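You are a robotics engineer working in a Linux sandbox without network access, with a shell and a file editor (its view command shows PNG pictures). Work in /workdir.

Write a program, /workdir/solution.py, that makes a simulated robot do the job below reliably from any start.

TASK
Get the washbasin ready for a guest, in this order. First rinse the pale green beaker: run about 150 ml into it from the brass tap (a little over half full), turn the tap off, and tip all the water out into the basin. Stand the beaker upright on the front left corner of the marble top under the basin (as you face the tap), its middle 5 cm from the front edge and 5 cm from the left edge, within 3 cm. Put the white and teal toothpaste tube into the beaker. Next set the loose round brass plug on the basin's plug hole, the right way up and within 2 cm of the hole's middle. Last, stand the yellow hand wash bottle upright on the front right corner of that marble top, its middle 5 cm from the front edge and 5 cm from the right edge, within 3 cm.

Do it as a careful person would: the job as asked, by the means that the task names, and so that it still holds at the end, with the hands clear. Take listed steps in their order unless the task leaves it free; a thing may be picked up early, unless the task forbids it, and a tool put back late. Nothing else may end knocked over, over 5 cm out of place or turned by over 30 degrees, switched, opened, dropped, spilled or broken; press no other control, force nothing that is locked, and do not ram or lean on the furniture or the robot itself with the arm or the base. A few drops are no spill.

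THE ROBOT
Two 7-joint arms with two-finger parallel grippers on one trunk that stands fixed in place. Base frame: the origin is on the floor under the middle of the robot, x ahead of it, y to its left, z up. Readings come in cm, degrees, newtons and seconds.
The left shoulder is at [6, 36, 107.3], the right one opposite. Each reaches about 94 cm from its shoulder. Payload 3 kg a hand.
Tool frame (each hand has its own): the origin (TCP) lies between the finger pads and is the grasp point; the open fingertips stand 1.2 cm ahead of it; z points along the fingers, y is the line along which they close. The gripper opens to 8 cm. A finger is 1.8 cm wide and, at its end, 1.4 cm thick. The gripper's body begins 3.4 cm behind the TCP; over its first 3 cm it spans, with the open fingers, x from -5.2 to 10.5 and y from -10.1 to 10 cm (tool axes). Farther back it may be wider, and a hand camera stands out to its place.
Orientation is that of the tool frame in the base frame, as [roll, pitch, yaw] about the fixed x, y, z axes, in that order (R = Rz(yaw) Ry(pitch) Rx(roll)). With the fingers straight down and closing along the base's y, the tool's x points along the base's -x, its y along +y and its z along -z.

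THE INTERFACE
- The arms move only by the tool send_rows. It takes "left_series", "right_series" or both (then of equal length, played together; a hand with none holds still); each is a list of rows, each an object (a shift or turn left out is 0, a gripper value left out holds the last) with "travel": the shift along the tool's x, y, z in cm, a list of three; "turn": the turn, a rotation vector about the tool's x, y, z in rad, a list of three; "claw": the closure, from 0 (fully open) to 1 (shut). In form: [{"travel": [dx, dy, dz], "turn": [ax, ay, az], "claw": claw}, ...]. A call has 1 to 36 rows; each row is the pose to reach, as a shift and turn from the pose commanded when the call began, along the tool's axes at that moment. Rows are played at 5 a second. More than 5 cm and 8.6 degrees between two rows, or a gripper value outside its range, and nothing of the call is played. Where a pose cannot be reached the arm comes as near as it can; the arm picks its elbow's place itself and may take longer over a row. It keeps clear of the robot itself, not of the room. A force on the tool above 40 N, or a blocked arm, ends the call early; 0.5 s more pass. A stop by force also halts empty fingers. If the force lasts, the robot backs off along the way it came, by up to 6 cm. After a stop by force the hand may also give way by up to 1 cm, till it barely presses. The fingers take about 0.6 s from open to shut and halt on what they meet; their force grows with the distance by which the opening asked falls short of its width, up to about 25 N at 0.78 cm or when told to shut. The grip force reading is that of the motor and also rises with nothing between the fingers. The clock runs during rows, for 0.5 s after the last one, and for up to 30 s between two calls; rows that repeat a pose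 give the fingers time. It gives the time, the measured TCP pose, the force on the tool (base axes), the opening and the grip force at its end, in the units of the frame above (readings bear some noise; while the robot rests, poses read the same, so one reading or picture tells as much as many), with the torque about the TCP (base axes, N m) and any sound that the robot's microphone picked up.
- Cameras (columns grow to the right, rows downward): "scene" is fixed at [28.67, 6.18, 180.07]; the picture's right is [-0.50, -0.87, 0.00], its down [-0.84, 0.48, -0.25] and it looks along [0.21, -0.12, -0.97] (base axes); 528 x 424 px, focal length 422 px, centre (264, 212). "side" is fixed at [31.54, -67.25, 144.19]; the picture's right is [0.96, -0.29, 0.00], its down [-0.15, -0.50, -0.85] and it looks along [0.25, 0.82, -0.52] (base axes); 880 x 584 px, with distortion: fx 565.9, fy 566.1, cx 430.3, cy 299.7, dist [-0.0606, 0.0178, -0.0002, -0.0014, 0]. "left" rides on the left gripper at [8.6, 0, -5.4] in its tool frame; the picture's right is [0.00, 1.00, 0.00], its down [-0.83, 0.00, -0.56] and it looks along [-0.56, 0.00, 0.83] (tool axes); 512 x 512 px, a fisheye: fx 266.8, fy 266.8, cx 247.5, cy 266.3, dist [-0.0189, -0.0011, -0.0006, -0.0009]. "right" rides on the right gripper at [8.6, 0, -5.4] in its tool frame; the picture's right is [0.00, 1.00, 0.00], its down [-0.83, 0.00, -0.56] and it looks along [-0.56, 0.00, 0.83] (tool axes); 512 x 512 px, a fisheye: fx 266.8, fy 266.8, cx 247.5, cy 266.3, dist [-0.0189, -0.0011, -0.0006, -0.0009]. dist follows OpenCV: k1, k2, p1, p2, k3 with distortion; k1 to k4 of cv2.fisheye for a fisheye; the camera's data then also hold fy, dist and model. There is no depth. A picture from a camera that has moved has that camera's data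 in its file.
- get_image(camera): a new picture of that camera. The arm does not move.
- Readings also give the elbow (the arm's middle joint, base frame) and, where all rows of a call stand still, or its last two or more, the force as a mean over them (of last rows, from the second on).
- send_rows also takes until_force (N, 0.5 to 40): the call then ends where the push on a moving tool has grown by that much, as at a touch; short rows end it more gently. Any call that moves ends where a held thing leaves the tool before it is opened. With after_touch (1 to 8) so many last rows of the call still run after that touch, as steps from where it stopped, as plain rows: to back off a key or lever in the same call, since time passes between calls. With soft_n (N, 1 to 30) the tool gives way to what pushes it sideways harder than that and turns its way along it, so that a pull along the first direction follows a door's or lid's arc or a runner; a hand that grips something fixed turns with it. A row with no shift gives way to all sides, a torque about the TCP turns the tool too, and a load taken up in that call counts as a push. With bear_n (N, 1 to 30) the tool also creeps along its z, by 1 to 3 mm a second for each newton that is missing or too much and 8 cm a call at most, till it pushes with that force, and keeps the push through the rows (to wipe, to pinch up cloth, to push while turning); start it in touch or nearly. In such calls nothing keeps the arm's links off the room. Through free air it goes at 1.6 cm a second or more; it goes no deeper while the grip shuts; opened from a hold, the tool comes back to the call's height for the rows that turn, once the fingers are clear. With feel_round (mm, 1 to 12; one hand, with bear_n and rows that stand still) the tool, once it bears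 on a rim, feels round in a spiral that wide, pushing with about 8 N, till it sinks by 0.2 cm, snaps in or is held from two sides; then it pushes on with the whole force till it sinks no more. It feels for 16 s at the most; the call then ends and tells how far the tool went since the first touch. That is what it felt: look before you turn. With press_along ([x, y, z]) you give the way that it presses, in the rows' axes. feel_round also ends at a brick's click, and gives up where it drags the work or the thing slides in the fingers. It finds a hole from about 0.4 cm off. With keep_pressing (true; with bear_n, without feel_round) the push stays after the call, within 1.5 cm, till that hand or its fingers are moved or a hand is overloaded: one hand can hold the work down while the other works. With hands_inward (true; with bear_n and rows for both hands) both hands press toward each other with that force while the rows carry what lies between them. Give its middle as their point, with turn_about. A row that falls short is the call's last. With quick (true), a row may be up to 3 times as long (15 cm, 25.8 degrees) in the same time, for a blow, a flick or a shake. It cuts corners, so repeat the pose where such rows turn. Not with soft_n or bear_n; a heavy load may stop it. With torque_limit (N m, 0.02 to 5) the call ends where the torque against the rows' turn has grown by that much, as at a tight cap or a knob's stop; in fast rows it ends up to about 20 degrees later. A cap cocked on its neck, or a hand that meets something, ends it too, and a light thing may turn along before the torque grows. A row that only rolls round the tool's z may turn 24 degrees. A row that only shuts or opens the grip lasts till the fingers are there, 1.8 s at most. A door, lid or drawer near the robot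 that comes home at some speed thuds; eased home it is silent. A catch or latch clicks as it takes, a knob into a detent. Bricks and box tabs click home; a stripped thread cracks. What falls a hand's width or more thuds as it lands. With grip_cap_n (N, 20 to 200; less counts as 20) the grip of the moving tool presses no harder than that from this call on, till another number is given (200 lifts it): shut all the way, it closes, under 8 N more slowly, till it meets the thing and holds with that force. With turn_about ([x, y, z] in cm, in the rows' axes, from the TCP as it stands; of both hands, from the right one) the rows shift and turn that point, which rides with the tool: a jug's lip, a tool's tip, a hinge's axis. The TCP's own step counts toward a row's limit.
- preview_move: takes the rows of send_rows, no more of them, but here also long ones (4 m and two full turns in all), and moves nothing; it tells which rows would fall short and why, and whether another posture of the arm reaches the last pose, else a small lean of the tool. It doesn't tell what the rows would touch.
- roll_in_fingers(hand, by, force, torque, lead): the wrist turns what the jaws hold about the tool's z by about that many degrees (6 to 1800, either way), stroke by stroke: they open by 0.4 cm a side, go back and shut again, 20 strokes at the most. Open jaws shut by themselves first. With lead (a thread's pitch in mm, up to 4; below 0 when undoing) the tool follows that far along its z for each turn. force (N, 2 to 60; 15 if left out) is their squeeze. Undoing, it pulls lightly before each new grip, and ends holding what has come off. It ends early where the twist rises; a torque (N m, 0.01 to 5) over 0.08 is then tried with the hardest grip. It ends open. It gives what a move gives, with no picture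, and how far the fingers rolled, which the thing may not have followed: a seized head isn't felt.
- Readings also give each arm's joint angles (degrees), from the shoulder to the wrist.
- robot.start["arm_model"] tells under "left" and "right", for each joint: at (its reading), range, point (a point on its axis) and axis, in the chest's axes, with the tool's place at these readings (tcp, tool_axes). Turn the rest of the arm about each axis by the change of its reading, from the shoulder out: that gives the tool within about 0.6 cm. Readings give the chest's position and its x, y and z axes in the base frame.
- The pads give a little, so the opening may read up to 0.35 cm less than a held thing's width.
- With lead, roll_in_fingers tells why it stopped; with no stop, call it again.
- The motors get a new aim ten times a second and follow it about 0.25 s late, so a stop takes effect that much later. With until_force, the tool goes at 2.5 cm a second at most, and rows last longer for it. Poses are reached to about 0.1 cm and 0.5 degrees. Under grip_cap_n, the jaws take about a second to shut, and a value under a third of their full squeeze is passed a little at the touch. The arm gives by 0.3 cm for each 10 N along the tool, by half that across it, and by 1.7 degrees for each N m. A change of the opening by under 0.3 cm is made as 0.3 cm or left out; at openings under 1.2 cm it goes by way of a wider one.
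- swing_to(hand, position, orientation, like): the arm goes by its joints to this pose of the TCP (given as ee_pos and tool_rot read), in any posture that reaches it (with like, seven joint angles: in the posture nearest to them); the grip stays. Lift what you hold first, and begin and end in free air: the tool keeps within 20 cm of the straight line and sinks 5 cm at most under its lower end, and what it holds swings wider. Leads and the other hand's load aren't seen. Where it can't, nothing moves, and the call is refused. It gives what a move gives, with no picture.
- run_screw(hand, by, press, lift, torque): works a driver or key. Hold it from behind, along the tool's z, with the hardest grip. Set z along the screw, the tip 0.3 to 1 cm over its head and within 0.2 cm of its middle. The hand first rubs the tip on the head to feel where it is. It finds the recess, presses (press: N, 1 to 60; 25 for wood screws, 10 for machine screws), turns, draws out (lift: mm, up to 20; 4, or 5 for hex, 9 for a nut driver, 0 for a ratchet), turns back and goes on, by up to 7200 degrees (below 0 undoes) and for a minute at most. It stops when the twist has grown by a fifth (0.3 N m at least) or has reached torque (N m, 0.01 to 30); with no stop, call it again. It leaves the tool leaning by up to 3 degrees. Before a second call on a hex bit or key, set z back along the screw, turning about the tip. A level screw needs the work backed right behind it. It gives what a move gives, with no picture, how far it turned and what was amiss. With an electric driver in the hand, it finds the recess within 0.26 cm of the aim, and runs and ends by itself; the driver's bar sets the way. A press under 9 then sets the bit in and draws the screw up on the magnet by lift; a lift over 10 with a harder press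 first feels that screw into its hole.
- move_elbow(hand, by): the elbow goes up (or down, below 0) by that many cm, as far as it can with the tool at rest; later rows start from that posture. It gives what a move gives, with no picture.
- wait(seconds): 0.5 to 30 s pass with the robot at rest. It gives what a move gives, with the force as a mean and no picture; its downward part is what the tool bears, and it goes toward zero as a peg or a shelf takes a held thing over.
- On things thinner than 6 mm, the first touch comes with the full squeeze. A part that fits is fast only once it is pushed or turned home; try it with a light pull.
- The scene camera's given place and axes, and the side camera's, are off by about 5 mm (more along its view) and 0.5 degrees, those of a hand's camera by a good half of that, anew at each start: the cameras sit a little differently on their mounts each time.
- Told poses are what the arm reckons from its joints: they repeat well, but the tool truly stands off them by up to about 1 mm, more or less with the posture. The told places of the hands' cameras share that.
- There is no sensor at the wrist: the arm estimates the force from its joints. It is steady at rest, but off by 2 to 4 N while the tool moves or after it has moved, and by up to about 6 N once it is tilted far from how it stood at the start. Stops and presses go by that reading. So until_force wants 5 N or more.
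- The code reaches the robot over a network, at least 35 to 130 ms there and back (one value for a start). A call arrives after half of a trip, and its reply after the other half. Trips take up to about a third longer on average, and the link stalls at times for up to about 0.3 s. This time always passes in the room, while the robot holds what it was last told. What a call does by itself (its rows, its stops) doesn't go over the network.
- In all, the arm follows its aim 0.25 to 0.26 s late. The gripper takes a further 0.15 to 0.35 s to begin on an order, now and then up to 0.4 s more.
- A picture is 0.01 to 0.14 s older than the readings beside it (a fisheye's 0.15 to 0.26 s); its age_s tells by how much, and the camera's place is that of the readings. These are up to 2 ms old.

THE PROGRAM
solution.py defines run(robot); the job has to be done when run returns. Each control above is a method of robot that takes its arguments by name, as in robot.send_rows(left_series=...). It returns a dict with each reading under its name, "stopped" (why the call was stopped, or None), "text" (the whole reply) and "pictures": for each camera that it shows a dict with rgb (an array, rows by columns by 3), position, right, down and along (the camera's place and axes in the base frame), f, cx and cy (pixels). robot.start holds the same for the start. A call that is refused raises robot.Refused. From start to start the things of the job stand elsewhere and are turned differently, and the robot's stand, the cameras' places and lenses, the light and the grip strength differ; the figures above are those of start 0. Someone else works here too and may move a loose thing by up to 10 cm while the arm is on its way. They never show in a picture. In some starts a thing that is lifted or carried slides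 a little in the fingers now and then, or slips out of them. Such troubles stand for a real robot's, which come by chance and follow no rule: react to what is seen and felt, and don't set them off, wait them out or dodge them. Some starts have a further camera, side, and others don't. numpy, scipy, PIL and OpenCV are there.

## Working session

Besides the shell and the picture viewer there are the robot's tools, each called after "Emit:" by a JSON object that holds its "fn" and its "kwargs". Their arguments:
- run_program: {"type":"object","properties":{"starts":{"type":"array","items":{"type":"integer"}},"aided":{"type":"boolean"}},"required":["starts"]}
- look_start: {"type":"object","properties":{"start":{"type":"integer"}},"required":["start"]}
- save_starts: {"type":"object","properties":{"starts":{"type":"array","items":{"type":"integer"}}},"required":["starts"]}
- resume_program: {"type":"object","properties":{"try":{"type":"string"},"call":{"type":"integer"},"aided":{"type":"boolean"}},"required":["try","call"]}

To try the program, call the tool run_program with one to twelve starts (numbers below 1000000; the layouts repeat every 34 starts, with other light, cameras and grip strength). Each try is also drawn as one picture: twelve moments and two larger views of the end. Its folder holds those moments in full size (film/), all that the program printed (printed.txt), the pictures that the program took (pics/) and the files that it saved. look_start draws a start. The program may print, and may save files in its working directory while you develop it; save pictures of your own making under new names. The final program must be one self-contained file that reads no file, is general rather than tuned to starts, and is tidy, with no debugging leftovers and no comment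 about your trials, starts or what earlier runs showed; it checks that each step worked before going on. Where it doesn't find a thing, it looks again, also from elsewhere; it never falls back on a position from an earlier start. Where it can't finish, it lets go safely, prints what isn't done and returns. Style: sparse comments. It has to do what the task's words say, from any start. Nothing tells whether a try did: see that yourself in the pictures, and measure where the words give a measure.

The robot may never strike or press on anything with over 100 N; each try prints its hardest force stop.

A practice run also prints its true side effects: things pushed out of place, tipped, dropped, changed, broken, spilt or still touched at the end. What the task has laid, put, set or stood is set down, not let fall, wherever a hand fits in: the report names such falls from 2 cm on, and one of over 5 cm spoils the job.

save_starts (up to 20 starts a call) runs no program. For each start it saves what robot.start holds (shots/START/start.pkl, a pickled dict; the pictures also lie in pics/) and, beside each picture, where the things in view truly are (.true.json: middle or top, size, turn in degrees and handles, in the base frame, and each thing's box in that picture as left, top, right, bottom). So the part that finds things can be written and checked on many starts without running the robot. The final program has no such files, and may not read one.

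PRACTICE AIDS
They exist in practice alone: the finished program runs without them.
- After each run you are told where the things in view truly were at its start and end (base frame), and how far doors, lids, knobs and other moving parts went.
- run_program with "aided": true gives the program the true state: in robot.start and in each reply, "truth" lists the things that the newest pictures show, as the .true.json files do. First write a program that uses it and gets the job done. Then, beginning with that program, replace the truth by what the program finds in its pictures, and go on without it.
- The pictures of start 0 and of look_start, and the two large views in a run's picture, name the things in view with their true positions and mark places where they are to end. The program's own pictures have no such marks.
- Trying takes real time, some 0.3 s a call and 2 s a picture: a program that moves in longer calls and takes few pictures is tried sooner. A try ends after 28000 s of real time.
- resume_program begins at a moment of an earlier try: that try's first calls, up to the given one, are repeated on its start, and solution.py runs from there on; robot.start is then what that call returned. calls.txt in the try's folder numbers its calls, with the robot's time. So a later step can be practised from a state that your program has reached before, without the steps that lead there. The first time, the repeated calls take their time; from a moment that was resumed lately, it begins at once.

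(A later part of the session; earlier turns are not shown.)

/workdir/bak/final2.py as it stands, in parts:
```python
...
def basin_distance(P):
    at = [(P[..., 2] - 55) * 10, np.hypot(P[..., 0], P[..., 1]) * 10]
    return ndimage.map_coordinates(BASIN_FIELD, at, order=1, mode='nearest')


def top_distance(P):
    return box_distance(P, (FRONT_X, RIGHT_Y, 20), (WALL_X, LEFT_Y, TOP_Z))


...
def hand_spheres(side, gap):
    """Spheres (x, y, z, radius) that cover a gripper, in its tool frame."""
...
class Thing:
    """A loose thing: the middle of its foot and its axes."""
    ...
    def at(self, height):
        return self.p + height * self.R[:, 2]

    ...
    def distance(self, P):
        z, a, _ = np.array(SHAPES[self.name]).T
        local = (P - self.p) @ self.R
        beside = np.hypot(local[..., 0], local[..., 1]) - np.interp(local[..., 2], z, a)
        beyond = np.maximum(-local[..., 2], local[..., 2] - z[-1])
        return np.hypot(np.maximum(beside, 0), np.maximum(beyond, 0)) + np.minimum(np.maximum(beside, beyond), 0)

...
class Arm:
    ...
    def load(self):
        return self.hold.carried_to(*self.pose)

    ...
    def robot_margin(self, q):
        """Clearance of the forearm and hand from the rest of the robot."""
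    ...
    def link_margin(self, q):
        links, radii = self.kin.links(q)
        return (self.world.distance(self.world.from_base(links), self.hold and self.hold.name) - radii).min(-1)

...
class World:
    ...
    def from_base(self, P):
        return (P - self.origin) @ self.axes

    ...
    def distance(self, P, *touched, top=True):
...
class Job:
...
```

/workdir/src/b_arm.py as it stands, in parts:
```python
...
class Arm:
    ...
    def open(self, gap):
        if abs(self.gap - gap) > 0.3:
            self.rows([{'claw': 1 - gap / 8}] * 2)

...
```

View /workdir/v/a.png

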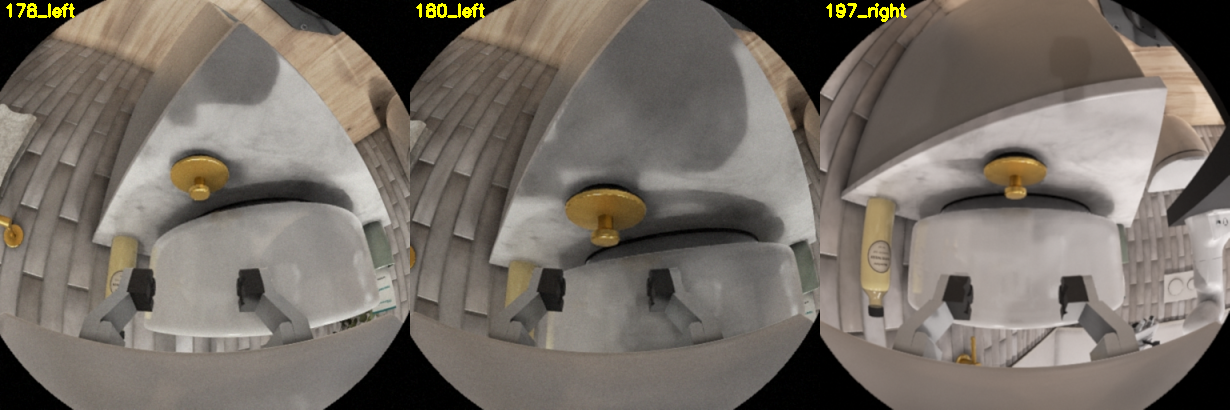

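```bash
cd /workdir && cat > solution.py <<'EOF'
import pickle
def run(robot):
    pickle.dump(dict(robot.start), open('state.pkl', 'wb'))
    print({k: v for k, v in robot.start.items() if k.startswith('left')})
EOF
```

```text
(no output)
```

Emit:
{"fn": "resume_program", "kwargs": {"try": "032_start224", "call": 153}}

```text
start 224: the program ran to its end; ended at 360 s after 0 calls; force stops 0; side effects: none; picture: runs/033_start224/film.png
truly, at the start (base frame, cm): rinsing beaker middle [38.1, 17.1, 81.0], turned 19.0 degrees; basin middle [55.4, -0.6, 83.9], turned 0.0 degrees; vanity top middle [54.6, -1.1, 76.0], turned 0.0 degrees; toothpaste tube middle [39.0, -20.0, 84.8], turned 0.0 degrees; basin plug middle [46.4, -18.8, 78.1], turned -96.0 degrees; plug hole top [55.4, -0.6, 78.7], turned 0.0 degrees; hand wash bottle middle [68.6, -19.1, 85.0], turned -84.0 degrees; temperature knob middle [72.0, 7.3, 112.2], turned to 0.0 degrees (shut -45.0, open 45.0); tap lever middle [71.0, 7.3, 107.1], turned to 0.0 degrees (shut 0.0, open 48.0); bottle cap middle [68.6, -19.1, 93.0], turned -84.0 degrees
truly, at the end (base frame, cm): rinsing beaker middle [39.2, 17.1, 81.0], turned 19.0 degrees; basin middle [55.4, -0.6, 83.9], turned 0.0 degrees; vanity top middle [54.6, -1.1, 76.0], turned 0.0 degrees; toothpaste tube middle [39.4, 17.2, 85.3], turned 18.0 degrees; basin plug middle [46.4, -18.8, 78.1], turned -96.0 degrees; plug hole top [55.4, -0.6, 78.7], turned 0.0 degrees; hand wash bottle middle [68.6, -19.1, 85.0], turned -84.0 degrees; bottle cap middle [68.6, -19.1, 93.0], turned -84.0 degrees; vanity drawer middle [46.8, -1.1, 44.6], slid to 0.0 (shut 0.0, open 30.0); bar of soap middle [22.5, -82.0, 79.0], turned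 -90.0 degrees; soap dish middle [22.5, -82.0, 77.8], turned -90.0 degrees; hand towel middle [67.5, -56.0, 69.5], its own corners [[68.2, -68.4, 56.5], [69.5, -44.0, 57.1], [66.7, -44.6, 58.4], [66.2, -68.3, 59.1]], 7% lying open
truly, parts that move: temperature knob turns from -45 (shut) to 45 (open) degrees: 0 at the start, -0.3 to 0.8 on the way, 0.8 at the end; tap lever turns from 0 (shut) to 48 (open) degrees: 0 at the start, 0 to 9.7 on the way, -0 at the end; vanity drawer slides from 0 (shut) to 300 (open) mm: 0 at the start, 0 to 0 on the way, 0 at the end
{'left_ee_pos': [46.19, -18.88, 80.1], 'left_tool_rot': [179.9, 27.4, -145.8], 'left_contact_force': [-2.0, -2.3, -0.1], 'left_wrist_torque': [0.17, -0.09, -0.11], 'left_finger_gap': 4.44, 'left_gripper_force': 0.1, 'left_joint angles': [84.6, 51.0, -30.3, 93.5, -5.8, 43.8, 102.1], 'left_elbow': [12.91, 7.5, 121.7], "left joints allow a turn about the tool's z of": [340.0, -40.0]}
```

```bash
cd /workdir && cp bak/final2.py solution.py && md5sum solution.py && cat > t34.py <<'EOF'
import pickle, numpy as np, glob
import solution as S
np.set_printoptions(precision=2, suppress=True, linewidth=160)
st=pickle.load(open(sorted(glob.glob('runs/*_start224/state.pkl'))[-1],'rb'))
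if 'arm_model' not in st: st['arm_model']=pickle.load(open('shots/20/start.pkl','rb'))['arm_model']
class R: start=st
J=S.Job(R); w=J.world; w.origin=np.array([55.4,-0.6,0])
for n,c in dict(beaker=(39.2,17.1,76.6),tube=(39.4,17.2,77.1),plug=(46.4,-18.8,76.6),bottle=(68.6,-19.1,76.6)).items():
    w.things[n]=S.Thing(n,w.from_base(np.array(c)))
arm=J.left; p,Rr=arm.pose; print(p, w.things['plug'].at(2.95))
hand,r=arm.hand(p,Rr,arm.gap); loc=S.hand_spheres(arm.kin.side,arm.gap)
for nm,d in (('basin',S.basin_distance(hand)-r),('top',S.top_distance(hand)-r),('plug',w.things['plug'].distance(hand)-r)):
    i=np.argmin(d); print(nm,d[i].round(2),loc[i],hand[i])
print('link',arm.link_margin(arm.q),'robot',arm.robot_margin(arm.q))
print('F tool',Rr.T@np.array(st['left_contact_force']),'T tool',Rr.T@np.array(st['left_wrist_torque']))
EOF
python t34.py
```

```text
1e2fef4ec52cfa4dc11e681ea8b855ff  solution.py
[ -9.21 -18.28  80.1 ] [ -9.   -18.2   79.55]
basin 0.91 [ 0.   8.3 -5.3  2. ] [-15.89 -12.8   84.82]
top 2.25 [ 0.   -2.92  0.45  0.85] [ -7.4  -20.58  79.7 ]
plug 1.12 [ 0.   -2.92  0.45  0.85] [ -7.4  -20.58  79.7 ]
link 5.933809828976992 robot 8.695056269609742
F tool [ 2.66 -0.78 -1.27] T tool [-0.03 -0.17  0.14]
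```

Emit:
{"fn": "run_program", "kwargs": {"starts": [228,229,230,231,232,233,234,235,236,237,238,239]}}

```text
start 228: the program ran to its end; ended at 533 s after 233 calls; force stops 0; side effects: none; picture: runs/034_start228/film.png
truly, at the start (base frame, cm): rinsing beaker middle [53.5, 24.1, 81.0], turned 175.0 degrees; basin middle [60.4, 4.4, 83.9], turned 0.0 degrees; vanity top middle [59.6, 3.9, 76.0], turned 0.0 degrees; toothpaste tube middle [43.3, -15.1, 84.8], turned -158.0 degrees; basin plug middle [54.0, -16.0, 78.1], turned 0.0 degrees; plug hole top [60.4, 4.4, 78.7], turned 0.0 degrees; hand wash bottle middle [70.9, -16.1, 85.0], turned 85.0 degrees; temperature knob middle [77.0, 12.3, 112.2], turned to 0.0 degrees (shut -45.0, open 45.0); tap lever middle [76.0, 12.3, 107.1], turned to 0.0 degrees (shut 0.0, open 48.0); bottle cap middle [70.9, -16.1, 93.0], turned 85.0 degrees
truly, at the end (base frame, cm): rinsing beaker middle [44.2, 22.4, 81.0], turned 172.0 degrees; basin middle [60.4, 4.4, 83.9], turned 0.0 degrees; vanity top middle [59.6, 3.9, 76.0], turned 0.0 degrees; toothpaste tube middle [44.4, 22.5, 85.3], turned -155.0 degrees; basin plug middle [60.3, 4.4, 80.2], turned -30.0 degrees; plug hole top [60.4, 4.4, 78.7], turned 0.0 degrees; hand wash bottle middle [44.4, -14.4, 85.0], turned 85.0 degrees
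truly, parts that move: temperature knob turns from -45 (shut) to 45 (open) degrees: 0 at the start, -0.2 to 1.4 on the way, 1.3 at the end; tap lever turns from 0 (shut) to 48 (open) degrees: 0 at the start, 0 to 9.8 on the way, -0 at the end; vanity drawer slides from 0 (shut) to 300 (open) mm: 0 at the start, 0 to 0 on the way, 0 at the end

start 229: the program ran to its end; ended at 479 s after 210 calls; force stops 0; side effects: none; picture: runs/034_start229/film.png
truly, at the start (base frame, cm): rinsing beaker middle [32.7, 16.0, 81.0], turned 45.0 degrees; basin middle [53.7, 10.5, 83.9], turned 45.0 degrees; vanity top middle [53.5, 9.5, 76.0], turned 45.0 degrees; toothpaste tube middle [55.9, -14.9, 84.8], turned 45.0 degrees; basin plug middle [63.6, -8.5, 78.1], turned 45.0 degrees; plug hole top [53.7, 10.5, 78.7], turned 45.0 degrees; hand wash bottle middle [72.1, 1.3, 85.0], turned 57.0 degrees; temperature knob middle [59.9, 27.7, 112.2], turned to 0.0 degrees (shut -45.0, open 45.0); tap lever middle [59.2, 27.1, 107.1], turned to 0.0 degrees (shut 0.0, open 48.0); bottle cap middle [72.1, 1.3, 93.0], turned 57.0 degrees
truly, at the end (base frame, cm): rinsing beaker middle [29.7, 11.7, 81.0], turned 60.0 degrees; basin middle [53.7, 10.5, 83.9], turned 45.0 degrees; vanity top middle [53.5, 9.5, 76.0], turned 45.0 degrees; toothpaste tube middle [29.6, 11.6, 85.3], turned 44.0 degrees; basin plug middle [53.8, 10.4, 80.2], turned 31.0 degrees; plug hole top [53.7, 10.5, 78.7], turned 45.0 degrees; hand wash bottle middle [55.8, -14.4, 85.0], turned 57.0 degrees; temperature knob middle [59.9, 27.7, 112.2], turned to 0.8 degrees (shut -45.0, open 45.0); tap lever middle [59.1, 27.1, 107.1], turned to -0.0 degrees (shut 0.0, open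 48.0)
truly, parts that move: temperature knob turns from -45 (shut) to 45 (open) degrees: 0 at the start, -0.1 to 0.9 on the way, 0.8 at the end; tap lever turns from 0 (shut) to 48 (open) degrees: 0 at the start, 0 to 9.9 on the way, -0 at the end; vanity drawer slides from 0 (shut) to 300 (open) mm: 0 at the start, 0 to 0 on the way, 0 at the end

start 230: the program ran to its end; ended at 550 s after 233 calls; force stops 0; side effects: none; picture: runs/034_start230/film.png
truly, at the start (base frame, cm): rinsing beaker middle [27.4, 11.0, 81.0], turned 129.0 degrees; basin middle [53.7, 10.5, 83.9], turned 45.0 degrees; vanity top middle [53.5, 9.5, 76.0], turned 45.0 degrees; toothpaste tube middle [56.7, -14.8, 84.8], turned 132.0 degrees; basin plug middle [63.6, -8.5, 78.1], turned 45.0 degrees; plug hole top [53.7, 10.5, 78.7], turned 45.0 degrees; hand wash bottle middle [73.2, 2.5, 85.0], turned 38.0 degrees; temperature knob middle [59.9, 27.8, 112.2], turned to 0.0 degrees (shut -45.0, open 45.0); tap lever middle [59.2, 27.1, 107.1], turned to 0.0 degrees (shut 0.0, open 48.0); bottle cap middle [73.2, 2.5, 93.0], turned 38.0 degrees
truly, at the end (base frame, cm): rinsing beaker middle [29.6, 11.6, 81.0], turned 111.0 degrees; basin middle [53.7, 10.5, 83.9], turned 45.0 degrees; vanity top middle [53.5, 9.5, 76.0], turned 45.0 degrees; toothpaste tube middle [29.8, 11.6, 85.3], turned 134.0 degrees; basin plug middle [53.7, 10.4, 80.2], turned 28.0 degrees; plug hole top [53.7, 10.5, 78.7], turned 45.0 degrees; hand wash bottle middle [55.7, -14.2, 85.0], turned 38.0 degrees; temperature knob middle [59.9, 27.8, 112.2], turned to 0.7 degrees (shut -45.0, open 45.0); tap lever middle [59.1, 27.1, 107.1], turned to -0.0 degrees (shut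 0.0, open 48.0)
truly, parts that move: temperature knob turns from -45 (shut) to 45 (open) degrees: 0 at the start, -0.1 to 0.7 on the way, 0.7 at the end; tap lever turns from 0 (shut) to 48 (open) degrees: 0 at the start, 0 to 10 on the way, -0 at the end; vanity drawer slides from 0 (shut) to 300 (open) mm: 0 at the start, 0 to 0 on the way, 0 at the end
Trouble: the right arm stopped: stopped in row 14 (right hand): the held thing left the tool; the commanded pose is now the measured one
the tube is not in the fingers
Trouble: the right arm stopped: stopped in row 10 (right hand): the held thing left the tool; the commanded pose is now the measured one
the tube is not in the fingers

start 231: the program ran to its end; ended at 445 s after 187 calls; force stops 0; side effects: none; picture: runs/034_start231/film.png
truly, at the start (base frame, cm): rinsing beaker middle [52.7, 20.7, 81.0], turned 103.0 degrees; basin middle [70.4, 4.4, 83.9], turned 0.0 degrees; vanity top middle [69.6, 3.9, 76.0], turned 0.0 degrees; toothpaste tube middle [54.0, -15.0, 84.8], turned 0.0 degrees; basin plug middle [64.0, -16.0, 78.1], turned 0.0 degrees; plug hole top [70.4, 4.4, 78.7], turned 0.0 degrees; hand wash bottle middle [73.6, -15.7, 85.0], turned -85.0 degrees; bottle cap middle [73.6, -15.7, 93.0], turned -85.0 degrees; temperature knob middle [87.0, 12.3, 112.2], turned to 0.0 degrees (shut -45.0, open 45.0); tap lever middle [86.0, 12.3, 107.1], turned to 0.0 degrees (shut 0.0, open 48.0)
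truly, at the end (base frame, cm): rinsing beaker middle [54.2, 22.3, 81.0], turned 73.0 degrees; basin middle [70.4, 4.4, 83.9], turned 0.0 degrees; vanity top middle [69.6, 3.9, 76.0], turned 0.0 degrees; toothpaste tube middle [54.3, 22.3, 85.3], turned 2.0 degrees; basin plug middle [70.4, 4.4, 80.2], turned -2.0 degrees; plug hole top [70.4, 4.4, 78.7], turned 0.0 degrees; hand wash bottle middle [54.3, -14.4, 85.0], turned -85.0 degrees; bottle cap middle [54.3, -14.4, 93.0], turned -85.0 degrees
truly, parts that move: temperature knob turns from -45 (shut) to 45 (open) degrees: 0 at the start, -0.5 to 0.8 on the way, 0.8 at the end; tap lever turns from 0 (shut) to 48 (open) degrees: 0 at the start, 0 to 9.8 on the way, -0 at the end; vanity drawer slides from 0 (shut) to 300 (open) mm: 0 at the start, 0 to 0 on the way, 0 at the end

start 232: the program ran to its end; ended at 540 s after 228 calls; force stops 0; side effects: none; picture: runs/034_start232/film.png
truly, at the start (base frame, cm): rinsing beaker middle [36.6, 21.3, 81.0], turned 123.0 degrees; basin middle [60.8, 17.5, 83.9], turned 45.0 degrees; vanity top middle [60.6, 16.6, 76.0], turned 45.0 degrees; toothpaste tube middle [62.9, -7.8, 84.8], turned 45.0 degrees; basin plug middle [71.6, 0.2, 78.1], turned -48.0 degrees; plug hole top [60.8, 17.5, 78.7], turned 45.0 degrees; hand wash bottle middle [78.1, 5.9, 85.0], turned 138.0 degrees; temperature knob middle [66.9, 34.8, 112.2], turned to 0.0 degrees (shut -45.0, open 45.0); tap lever middle [66.3, 34.1, 107.1], turned to 0.0 degrees (shut 0.0, open 48.0); bottle cap middle [78.1, 5.9, 93.0], turned 138.0 degrees
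truly, at the end (base frame, cm): rinsing beaker middle [36.8, 18.7, 81.0], turned 123.0 degrees; basin middle [60.8, 17.5, 83.9], turned 45.0 degrees; vanity top middle [60.6, 16.6, 76.0], turned 45.0 degrees; toothpaste tube middle [36.8, 18.6, 85.3], turned 49.0 degrees; basin plug middle [60.8, 17.5, 80.2], turned -76.0 degrees; plug hole top [60.8, 17.5, 78.7], turned 45.0 degrees; hand wash bottle middle [62.7, -7.2, 85.0], turned 138.0 degrees; temperature knob middle [66.9, 34.8, 112.2], turned to 0.5 degrees (shut -45.0, open 45.0); tap lever middle [66.2, 34.2, 107.1], turned to -0.0 degrees (shut 0.0, open 48.0)
truly, parts that move: temperature knob turns from -45 (shut) to 45 (open) degrees: 0 at the start, -0.6 to 0.5 on the way, 0.5 at the end; tap lever turns from 0 (shut) to 48 (open) degrees: 0 at the start, 0 to 9.7 on the way, -0 at the end; vanity drawer slides from 0 (shut) to 300 (open) mm: 0 at the start, 0 to 0 on the way, 0 at the end
Trouble: the beaker is not where it was

start 233: the program ran to its end; ended at 541 s after 243 calls; force stops 0; side effects: none; picture: runs/034_start233/film.png
truly, at the start (base frame, cm): rinsing beaker middle [40.0, 23.4, 81.0], turned -117.0 degrees; basin middle [55.4, 4.4, 83.9], turned 0.0 degrees; vanity top middle [54.6, 3.9, 76.0], turned 0.0 degrees; toothpaste tube middle [39.0, -15.0, 84.8], turned 0.0 degrees; basin plug middle [49.0, -16.0, 78.1], turned 0.0 degrees; plug hole top [55.4, 4.4, 78.7], turned 0.0 degrees; hand wash bottle middle [66.0, -16.2, 85.0], turned -94.0 degrees; temperature knob middle [72.0, 12.3, 112.2], turned to 0.0 degrees (shut -45.0, open 45.0); tap lever middle [71.0, 12.3, 107.1], turned to 0.0 degrees (shut 0.0, open 48.0); bottle cap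 middle [66.0, -16.2, 93.0], turned -94.0 degrees
truly, at the end (base frame, cm): rinsing beaker middle [39.1, 22.2, 81.0], turned -117.0 degrees; basin middle [55.4, 4.4, 83.9], turned 0.0 degrees; vanity top middle [54.6, 3.9, 76.0], turned 0.0 degrees; toothpaste tube middle [39.1, 22.2, 85.3], turned 15.0 degrees; basin plug middle [55.4, 4.4, 80.2], turned -45.0 degrees; plug hole top [55.4, 4.4, 78.7], turned 0.0 degrees; hand wash bottle middle [39.2, -14.4, 85.0], turned -109.0 degrees; bar of soap middle [38.0, -80.0, 79.0], turned -90.0 degrees; soap dish middle [38.0, -80.0, 77.8], turned -90.0 degrees
truly, parts that move: temperature knob turns from -45 (shut) to 45 (open) degrees: 0 at the start, -0.3 to 0.9 on the way, 0.9 at the end; tap lever turns from 0 (shut) to 48 (open) degrees: 0 at the start, 0 to 9.5 on the way, 0 at the end; soap pump slides from 0 (shut) to 13 (open) mm: -0 at the start, -0 to -0 on the way, -0 at the end; vanity drawer slides from 0 (shut) to 300 (open) mm: 0 at the start, 0 to 0 on the way, 0 at the end

start 234: the program ran to its end; ended at 511 s after 223 calls; force stops 0; side effects: none; picture: runs/034_start234/film.png
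truly, at the start (base frame, cm): rinsing beaker middle [39.8, 30.2, 81.0], turned 45.0 degrees; basin middle [60.8, 24.6, 83.9], turned 45.0 degrees; vanity top middle [60.6, 23.6, 76.0], turned 45.0 degrees; toothpaste tube middle [62.9, -0.7, 84.8], turned 45.0 degrees; basin plug middle [70.7, 5.6, 78.1], turned 45.0 degrees; plug hole top [60.8, 24.6, 78.7], turned 45.0 degrees; hand wash bottle middle [83.2, 20.8, 85.0], turned -39.0 degrees; temperature knob middle [66.9, 41.9, 112.2], turned to 0.0 degrees (shut -45.0, open 45.0); tap lever middle [66.3, 41.2, 107.1], turned to 0.0 degrees (shut 0.0, open 48.0)
truly, at the end (base frame, cm): rinsing beaker middle [37.0, 25.9, 81.0], turned 75.0 degrees; basin middle [60.8, 24.6, 83.9], turned 45.0 degrees; vanity top middle [60.6, 23.6, 76.0], turned 45.0 degrees; toothpaste tube middle [36.9, 25.7, 85.3], turned 75.0 degrees; basin plug middle [60.8, 24.6, 80.2], turned 42.0 degrees; plug hole top [60.8, 24.6, 78.7], turned 45.0 degrees; hand wash bottle middle [62.6, -0.1, 85.0], turned -84.0 degrees; eucalyptus bunch middle [10.3, 81.0, 57.9], turned 45.0 degrees; tap lever middle [66.2, 41.2, 107.1], turned to -0.0 degrees (shut 0.0, open 48.0)
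truly, parts that move: temperature knob turns from -45 (shut) to 45 (open) degrees: 0 at the start, -0.2 to 0.5 on the way, 0.5 at the end; tap lever turns from 0 (shut) to 48 (open) degrees: 0 at the start, 0 to 9.9 on the way, -0 at the end; vanity drawer slides from 0 (shut) to 300 (open) mm: 0 at the start, 0 to 0 on the way, 0 at the end

start 235: the program ran to its end; ended at 259 s after 128 calls; force stops 0; side effects: none; picture: runs/034_start235/film.png
truly, at the start (base frame, cm): rinsing beaker middle [59.5, 23.2, 81.0], turned 0.0 degrees; basin middle [70.4, 4.4, 83.9], turned 0.0 degrees; vanity top middle [69.6, 3.9, 76.0], turned 0.0 degrees; toothpaste tube middle [54.0, -15.0, 84.8], turned 0.0 degrees; basin plug middle [51.6, -7.4, 78.1], turned 4.0 degrees; plug hole top [70.4, 4.4, 78.7], turned 0.0 degrees; hand wash bottle middle [83.3, -16.2, 85.0], turned 178.0 degrees; temperature knob middle [87.0, 12.3, 112.2], turned to 0.0 degrees (shut -45.0, open 45.0); tap lever middle [86.0, 12.3, 107.1], turned to 0.0 degrees (shut 0.0, open 48.0)
truly, at the end (base frame, cm): rinsing beaker middle [59.5, 23.2, 81.0], turned 0.0 degrees; basin middle [70.4, 4.4, 83.9], turned 0.0 degrees; vanity top middle [69.6, 3.9, 76.0], turned 0.0 degrees; toothpaste tube middle [54.0, -15.0, 84.8], turned 0.0 degrees; basin plug middle [51.6, -7.4, 78.1], turned 4.0 degrees; plug hole top [70.4, 4.4, 78.7], turned 0.0 degrees; hand wash bottle middle [83.3, -16.2, 85.0], turned 178.0 degrees
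truly, parts that move: temperature knob turns from -45 (shut) to 45 (open) degrees: 0 at the start, 0 to 0 on the way, 0 at the end; tap lever turns from 0 (shut) to 48 (open) degrees: 0 at the start, 0 to 0 on the way, 0 at the end
Trouble: not found: tube
Not done: rinse the beaker
Not done: stand the beaker on the left corner
Not done: put the tube into the beaker
Not done: set the plug on the plug hole
Not done: stand the bottle on the right corner

start 236: the program ran to its end; ended at 535 s after 224 calls; force stops 0; side effects: none; picture: runs/034_start236/film.png
truly, at the start (base frame, cm): rinsing beaker middle [54.8, 22.1, 81.0], turned 160.0 degrees; basin middle [70.4, 4.4, 83.9], turned 0.0 degrees; vanity top middle [69.6, 3.9, 76.0], turned 0.0 degrees; toothpaste tube middle [54.0, -15.0, 84.8], turned 0.0 degrees; basin plug middle [62.2, -15.1, 78.1], turned -4.0 degrees; plug hole top [70.4, 4.4, 78.7], turned 0.0 degrees; hand wash bottle middle [78.2, -15.8, 85.0], turned -93.0 degrees; bottle cap middle [78.2, -15.8, 93.0], turned -93.0 degrees; temperature knob middle [87.0, 12.3, 112.2], turned to 0.0 degrees (shut -45.0, open 45.0); tap lever middle [86.0, 12.3, 107.1], turned to 0.0 degrees (shut 0.0, open 48.0)
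truly, at the end (base frame, cm): rinsing beaker middle [54.2, 22.1, 81.0], turned 158.0 degrees; basin middle [70.4, 4.4, 83.9], turned 0.0 degrees; vanity top middle [69.6, 3.9, 76.0], turned 0.0 degrees; toothpaste tube middle [54.1, 22.0, 85.3], turned 0.0 degrees; basin plug middle [70.3, 4.4, 80.2], turned -29.0 degrees; plug hole top [70.4, 4.4, 78.7], turned 0.0 degrees; hand wash bottle middle [54.3, -14.3, 85.0], turned -94.0 degrees; bottle cap middle [54.3, -14.3, 93.0], turned -94.0 degrees
truly, parts that move: temperature knob turns from -45 (shut) to 45 (open) degrees: 0 at the start, -0.5 to 0.4 on the way, 0.4 at the end; tap lever turns from 0 (shut) to 48 (open) degrees: 0 at the start, 0 to 10.3 on the way, -0 at the end; vanity drawer slides from 0 (shut) to 300 (open) mm: 0 at the start, 0 to 0 on the way, 0 at the end
Trouble: the beaker is not where it was

start 237: the program ran to its end; ended at 530 s after 231 calls; force stops 0; side effects: none; picture: runs/034_start237/film.png
truly, at the start (base frame, cm): rinsing beaker middle [33.4, 25.3, 81.0], turned 54.0 degrees; basin middle [53.7, 17.5, 83.9], turned 45.0 degrees; vanity top middle [53.5, 16.6, 76.0], turned 45.0 degrees; toothpaste tube middle [55.9, -7.8, 84.8], turned 45.0 degrees; basin plug middle [65.7, 0.5, 78.1], turned -128.0 degrees; plug hole top [53.7, 17.5, 78.7], turned 45.0 degrees; hand wash bottle middle [76.2, 13.8, 85.0], turned -39.0 degrees; temperature knob middle [59.9, 34.8, 112.2], turned to 0.0 degrees (shut -45.0, open 45.0); tap lever middle [59.2, 34.2, 107.1], turned to 0.0 degrees (shut 0.0, open 48.0); bottle cap middle [76.2, 13.8, 93.0], turned -39.0 degrees
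truly, at the end (base frame, cm): rinsing beaker middle [29.5, 18.6, 81.0], turned 52.0 degrees; basin middle [53.7, 17.5, 83.9], turned 45.0 degrees; vanity top middle [53.5, 16.6, 76.0], turned 45.0 degrees; toothpaste tube middle [29.7, 18.5, 85.3], turned 111.0 degrees; basin plug middle [53.8, 17.5, 80.2], turned -144.0 degrees; plug hole top [53.7, 17.5, 78.7], turned 45.0 degrees; hand wash bottle middle [55.7, -7.3, 85.0], turned -39.0 degrees; temperature knob middle [59.9, 34.8, 112.2], turned to 0.3 degrees (shut -45.0, open 45.0); tap lever middle [59.2, 34.2, 107.1], turned to -0.0 degrees (shut 0.0, open 48.0)
truly, parts that move: temperature knob turns from -45 (shut) to 45 (open) degrees: 0 at the start, -0.5 to 0.4 on the way, 0.3 at the end; tap lever turns from 0 (shut) to 48 (open) degrees: 0 at the start, 0 to 10.1 on the way, -0 at the end; vanity drawer slides from 0 (shut) to 300 (open) mm: 0 at the start, 0 to 0 on the way, 0 at the end
Trouble: the right arm stopped: stopped in row 20 (right hand): the held thing left the tool; the commanded pose is now the measured one
the tube is not in the fingers

start 238: the program ran to its end; ended at 541 s after 238 calls; force stops 0; side effects: none; picture: runs/034_start238/film.png
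truly, at the start (base frame, cm): rinsing beaker middle [47.5, 13.0, 81.0], turned -178.0 degrees; basin middle [65.4, -0.6, 83.9], turned 0.0 degrees; vanity top middle [64.6, -1.1, 76.0], turned 0.0 degrees; toothpaste tube middle [49.0, -20.0, 84.8], turned 0.0 degrees; basin plug middle [59.0, -21.0, 78.1], turned 0.0 degrees; plug hole top [65.4, -0.6, 78.7], turned 0.0 degrees; hand wash bottle middle [78.6, -19.1, 85.0], turned -84.0 degrees; temperature knob middle [82.0, 7.3, 112.2], turned to 0.0 degrees (shut -45.0, open 45.0); tap lever middle [81.0, 7.3, 107.1], turned to 0.0 degrees (shut 0.0, open 48.0); bottle cap middle [78.6, -19.1, 93.0], turned -84.0 degrees
truly, at the end (base frame, cm): rinsing beaker middle [49.2, 17.3, 81.0], turned -176.0 degrees; basin middle [65.4, -0.6, 83.9], turned 0.0 degrees; vanity top middle [64.6, -1.1, 76.0], turned 0.0 degrees; toothpaste tube middle [49.1, 17.2, 85.3], turned 0.0 degrees; basin plug middle [65.4, -0.6, 80.2], turned -30.0 degrees; plug hole top [65.4, -0.6, 78.7], turned 0.0 degrees; hand wash bottle middle [49.3, -19.4, 85.0], turned -84.0 degrees
truly, parts that move: temperature knob turns from -45 (shut) to 45 (open) degrees: 0 at the start, -0.3 to 0.9 on the way, 0.9 at the end; tap lever turns from 0 (shut) to 48 (open) degrees: 0 at the start, 0 to 9.4 on the way, -0 at the end; vanity drawer slides from 0 (shut) to 300 (open) mm: 0 at the start, 0 to 0 on the way, 0 at the end
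Trouble: the beaker is not where it was

start 239: the program ran to its end; ended at 515 s after 221 calls; force stops 0; side effects: none; picture: runs/034_start239/film.png
truly, at the start (base frame, cm): rinsing beaker middle [49.5, 23.2, 81.0], turned 0.0 degrees; basin middle [60.4, 4.4, 83.9], turned 0.0 degrees; vanity top middle [59.6, 3.9, 76.0], turned 0.0 degrees; toothpaste tube middle [44.0, -15.0, 84.8], turned 0.0 degrees; basin plug middle [54.0, -16.0, 78.1], turned 0.0 degrees; plug hole top [60.4, 4.4, 78.7], turned 0.0 degrees; hand wash bottle middle [73.6, -14.1, 85.0], turned -84.0 degrees; temperature knob middle [77.0, 12.3, 112.2], turned to 0.0 degrees (shut -45.0, open 45.0); tap lever middle [76.0, 12.3, 107.1], turned to 0.0 degrees (shut 0.0, open 48.0); bottle cap middle [73.6, -14.1, 93.0], turned -84.0 degrees
truly, at the end (base frame, cm): rinsing beaker middle [44.2, 22.1, 81.0], turned 1.0 degrees; basin middle [60.4, 4.4, 83.9], turned 0.0 degrees; vanity top middle [59.6, 3.9, 76.0], turned 0.0 degrees; toothpaste tube middle [44.3, 22.0, 85.3], turned -1.0 degrees; basin plug middle [60.4, 4.4, 80.2], turned -30.0 degrees; plug hole top [60.4, 4.4, 78.7], turned 0.0 degrees; hand wash bottle middle [44.1, -14.6, 85.0], turned -84.0 degrees
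truly, parts that move: temperature knob turns from -45 (shut) to 45 (open) degrees: 0 at the start, -1.1 to 0.5 on the way, 0.5 at the end; tap lever turns from 0 (shut) to 48 (open) degrees: 0 at the start, 0 to 10.1 on the way, -0 at the end; vanity drawer slides from 0 (shut) to 300 (open) mm: 0 at the start, 0 to 0 on the way, 0 at the end
```

```bash
cd /workdir && md5sum solution.py bak/final2.py && ls runs/034_start235 runs/034_start235/pics && cat runs/034_start235/printed.txt && cat runs/034_start235/calls.txt | head -50 && wc -l src/*.py solution.py
```

```text
1e2fef4ec52cfa4dc11e681ea8b855ff  solution.py
1e2fef4ec52cfa4dc11e681ea8b855ff  bak/final2.py
runs/034_start235:
calls.txt
film
film.png
pics
printed.txt
solution.py

runs/034_start235/pics:
000_left.json
000_left.png
000_right.json
000_right.png
000_scene.json
000_scene.png
000_side.json
000_side.png
007_scene.json
007_scene.png
008_side.json
008_side.png
011_right.json
011_right.png
015_right.json
015_right.png
024_left.json
024_left.png
032_right.json
032_right.png
033_scene.json
033_scene.png
037_right.json
037_right.png
038_scene.json
038_scene.png
047_left.json
047_left.png
048_scene.json
048_scene.png
060_right.json
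060_right.png
061_scene.json
061_scene.png
066_right.json
066_right.png
067_scene.json
067_scene.png
072_right.json
072_right.png
073_scene.json
073_scene.png
083_left.json
083_left.png
084_scene.json
084_scene.png
091_right.json
091_right.png
092_scene.json
092_scene.png
100_left.json
100_left.png
101_scene.json
101_scene.png
103_left.json
103_left.png
104_scene.json
104_scene.png
116_right.json
116_right.png
117_scene.json
117_scene.png
127_right.json
127_right.png
128_scene.json
128_scene.png
137_right.json
137_right.png
138_scene.json
138_scene.png
147_left.json
147_left.png
148_scene.json
148_scene.png
Trouble: not found: tube
Not done: rinse the beaker
Not done: stand the beaker on the left corner
Not done: put the tube into the beaker
Not done: set the plug on the plug hole
Not done: stand the bottle on the right corner
1 2.8 s swing_to
2 4.1 s swing_to
3 5.3 s swing_to
4 7.4 s swing_to
5 8.7 s swing_to
6 9.1 s get_image
7 9.6 s get_image
8 12.4 s swing_to
9 13.9 s swing_to
10 14.3 s get_image
11 16.2 s swing_to
12 17.6 s swing_to
13 18.0 s get_image
14 19.6 s swing_to
15 20.9 s swing_to
16 23.0 s swing_to
17 24.9 s swing_to
18 26.4 s swing_to
19 27.8 s swing_to
20 28.2 s get_image
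21 42.5 s swing_to
22 44.0 s swing_to
23 45.6 s swing_to
24 48.4 s swing_to
25 49.9 s swing_to
26 50.3 s get_image
27 50.7 s get_image
28 54.7 s swing_to
29 56.2 s swing_to
30 56.6 s get_image
31 57.0 s get_image
32 63.4 s swing_to
33 64.7 s swing_to
34 66.2 s swing_to
35 68.2 s swing_to
36 69.6 s swing_to
37 71.0 s swing_to
38 71.4 s get_image
39 71.8 s get_image
40 78.9 s swing_to
41 80.4 s swing_to
42 81.9 s swing_to
43 84.6 s swing_to
44 86.2 s swing_to
45 87.7 s swing_to
46 89.3 s swing_to
47 90.8 s swing_to
48 91.3 s get_image
49 91.7 s get_image
50 98.8 s swing_to
   291 src/a_model.py
   342 src/b_arm.py
   462 src/c_eyes.py
   206 src/c_eyes1.py
    37 src/c_world.py
   226 src/d_task.py
   421 src/e_job.py
    45 src/x_aided.py
    84 src/x_debug.py
  1779 solution.py
  3893 total
```

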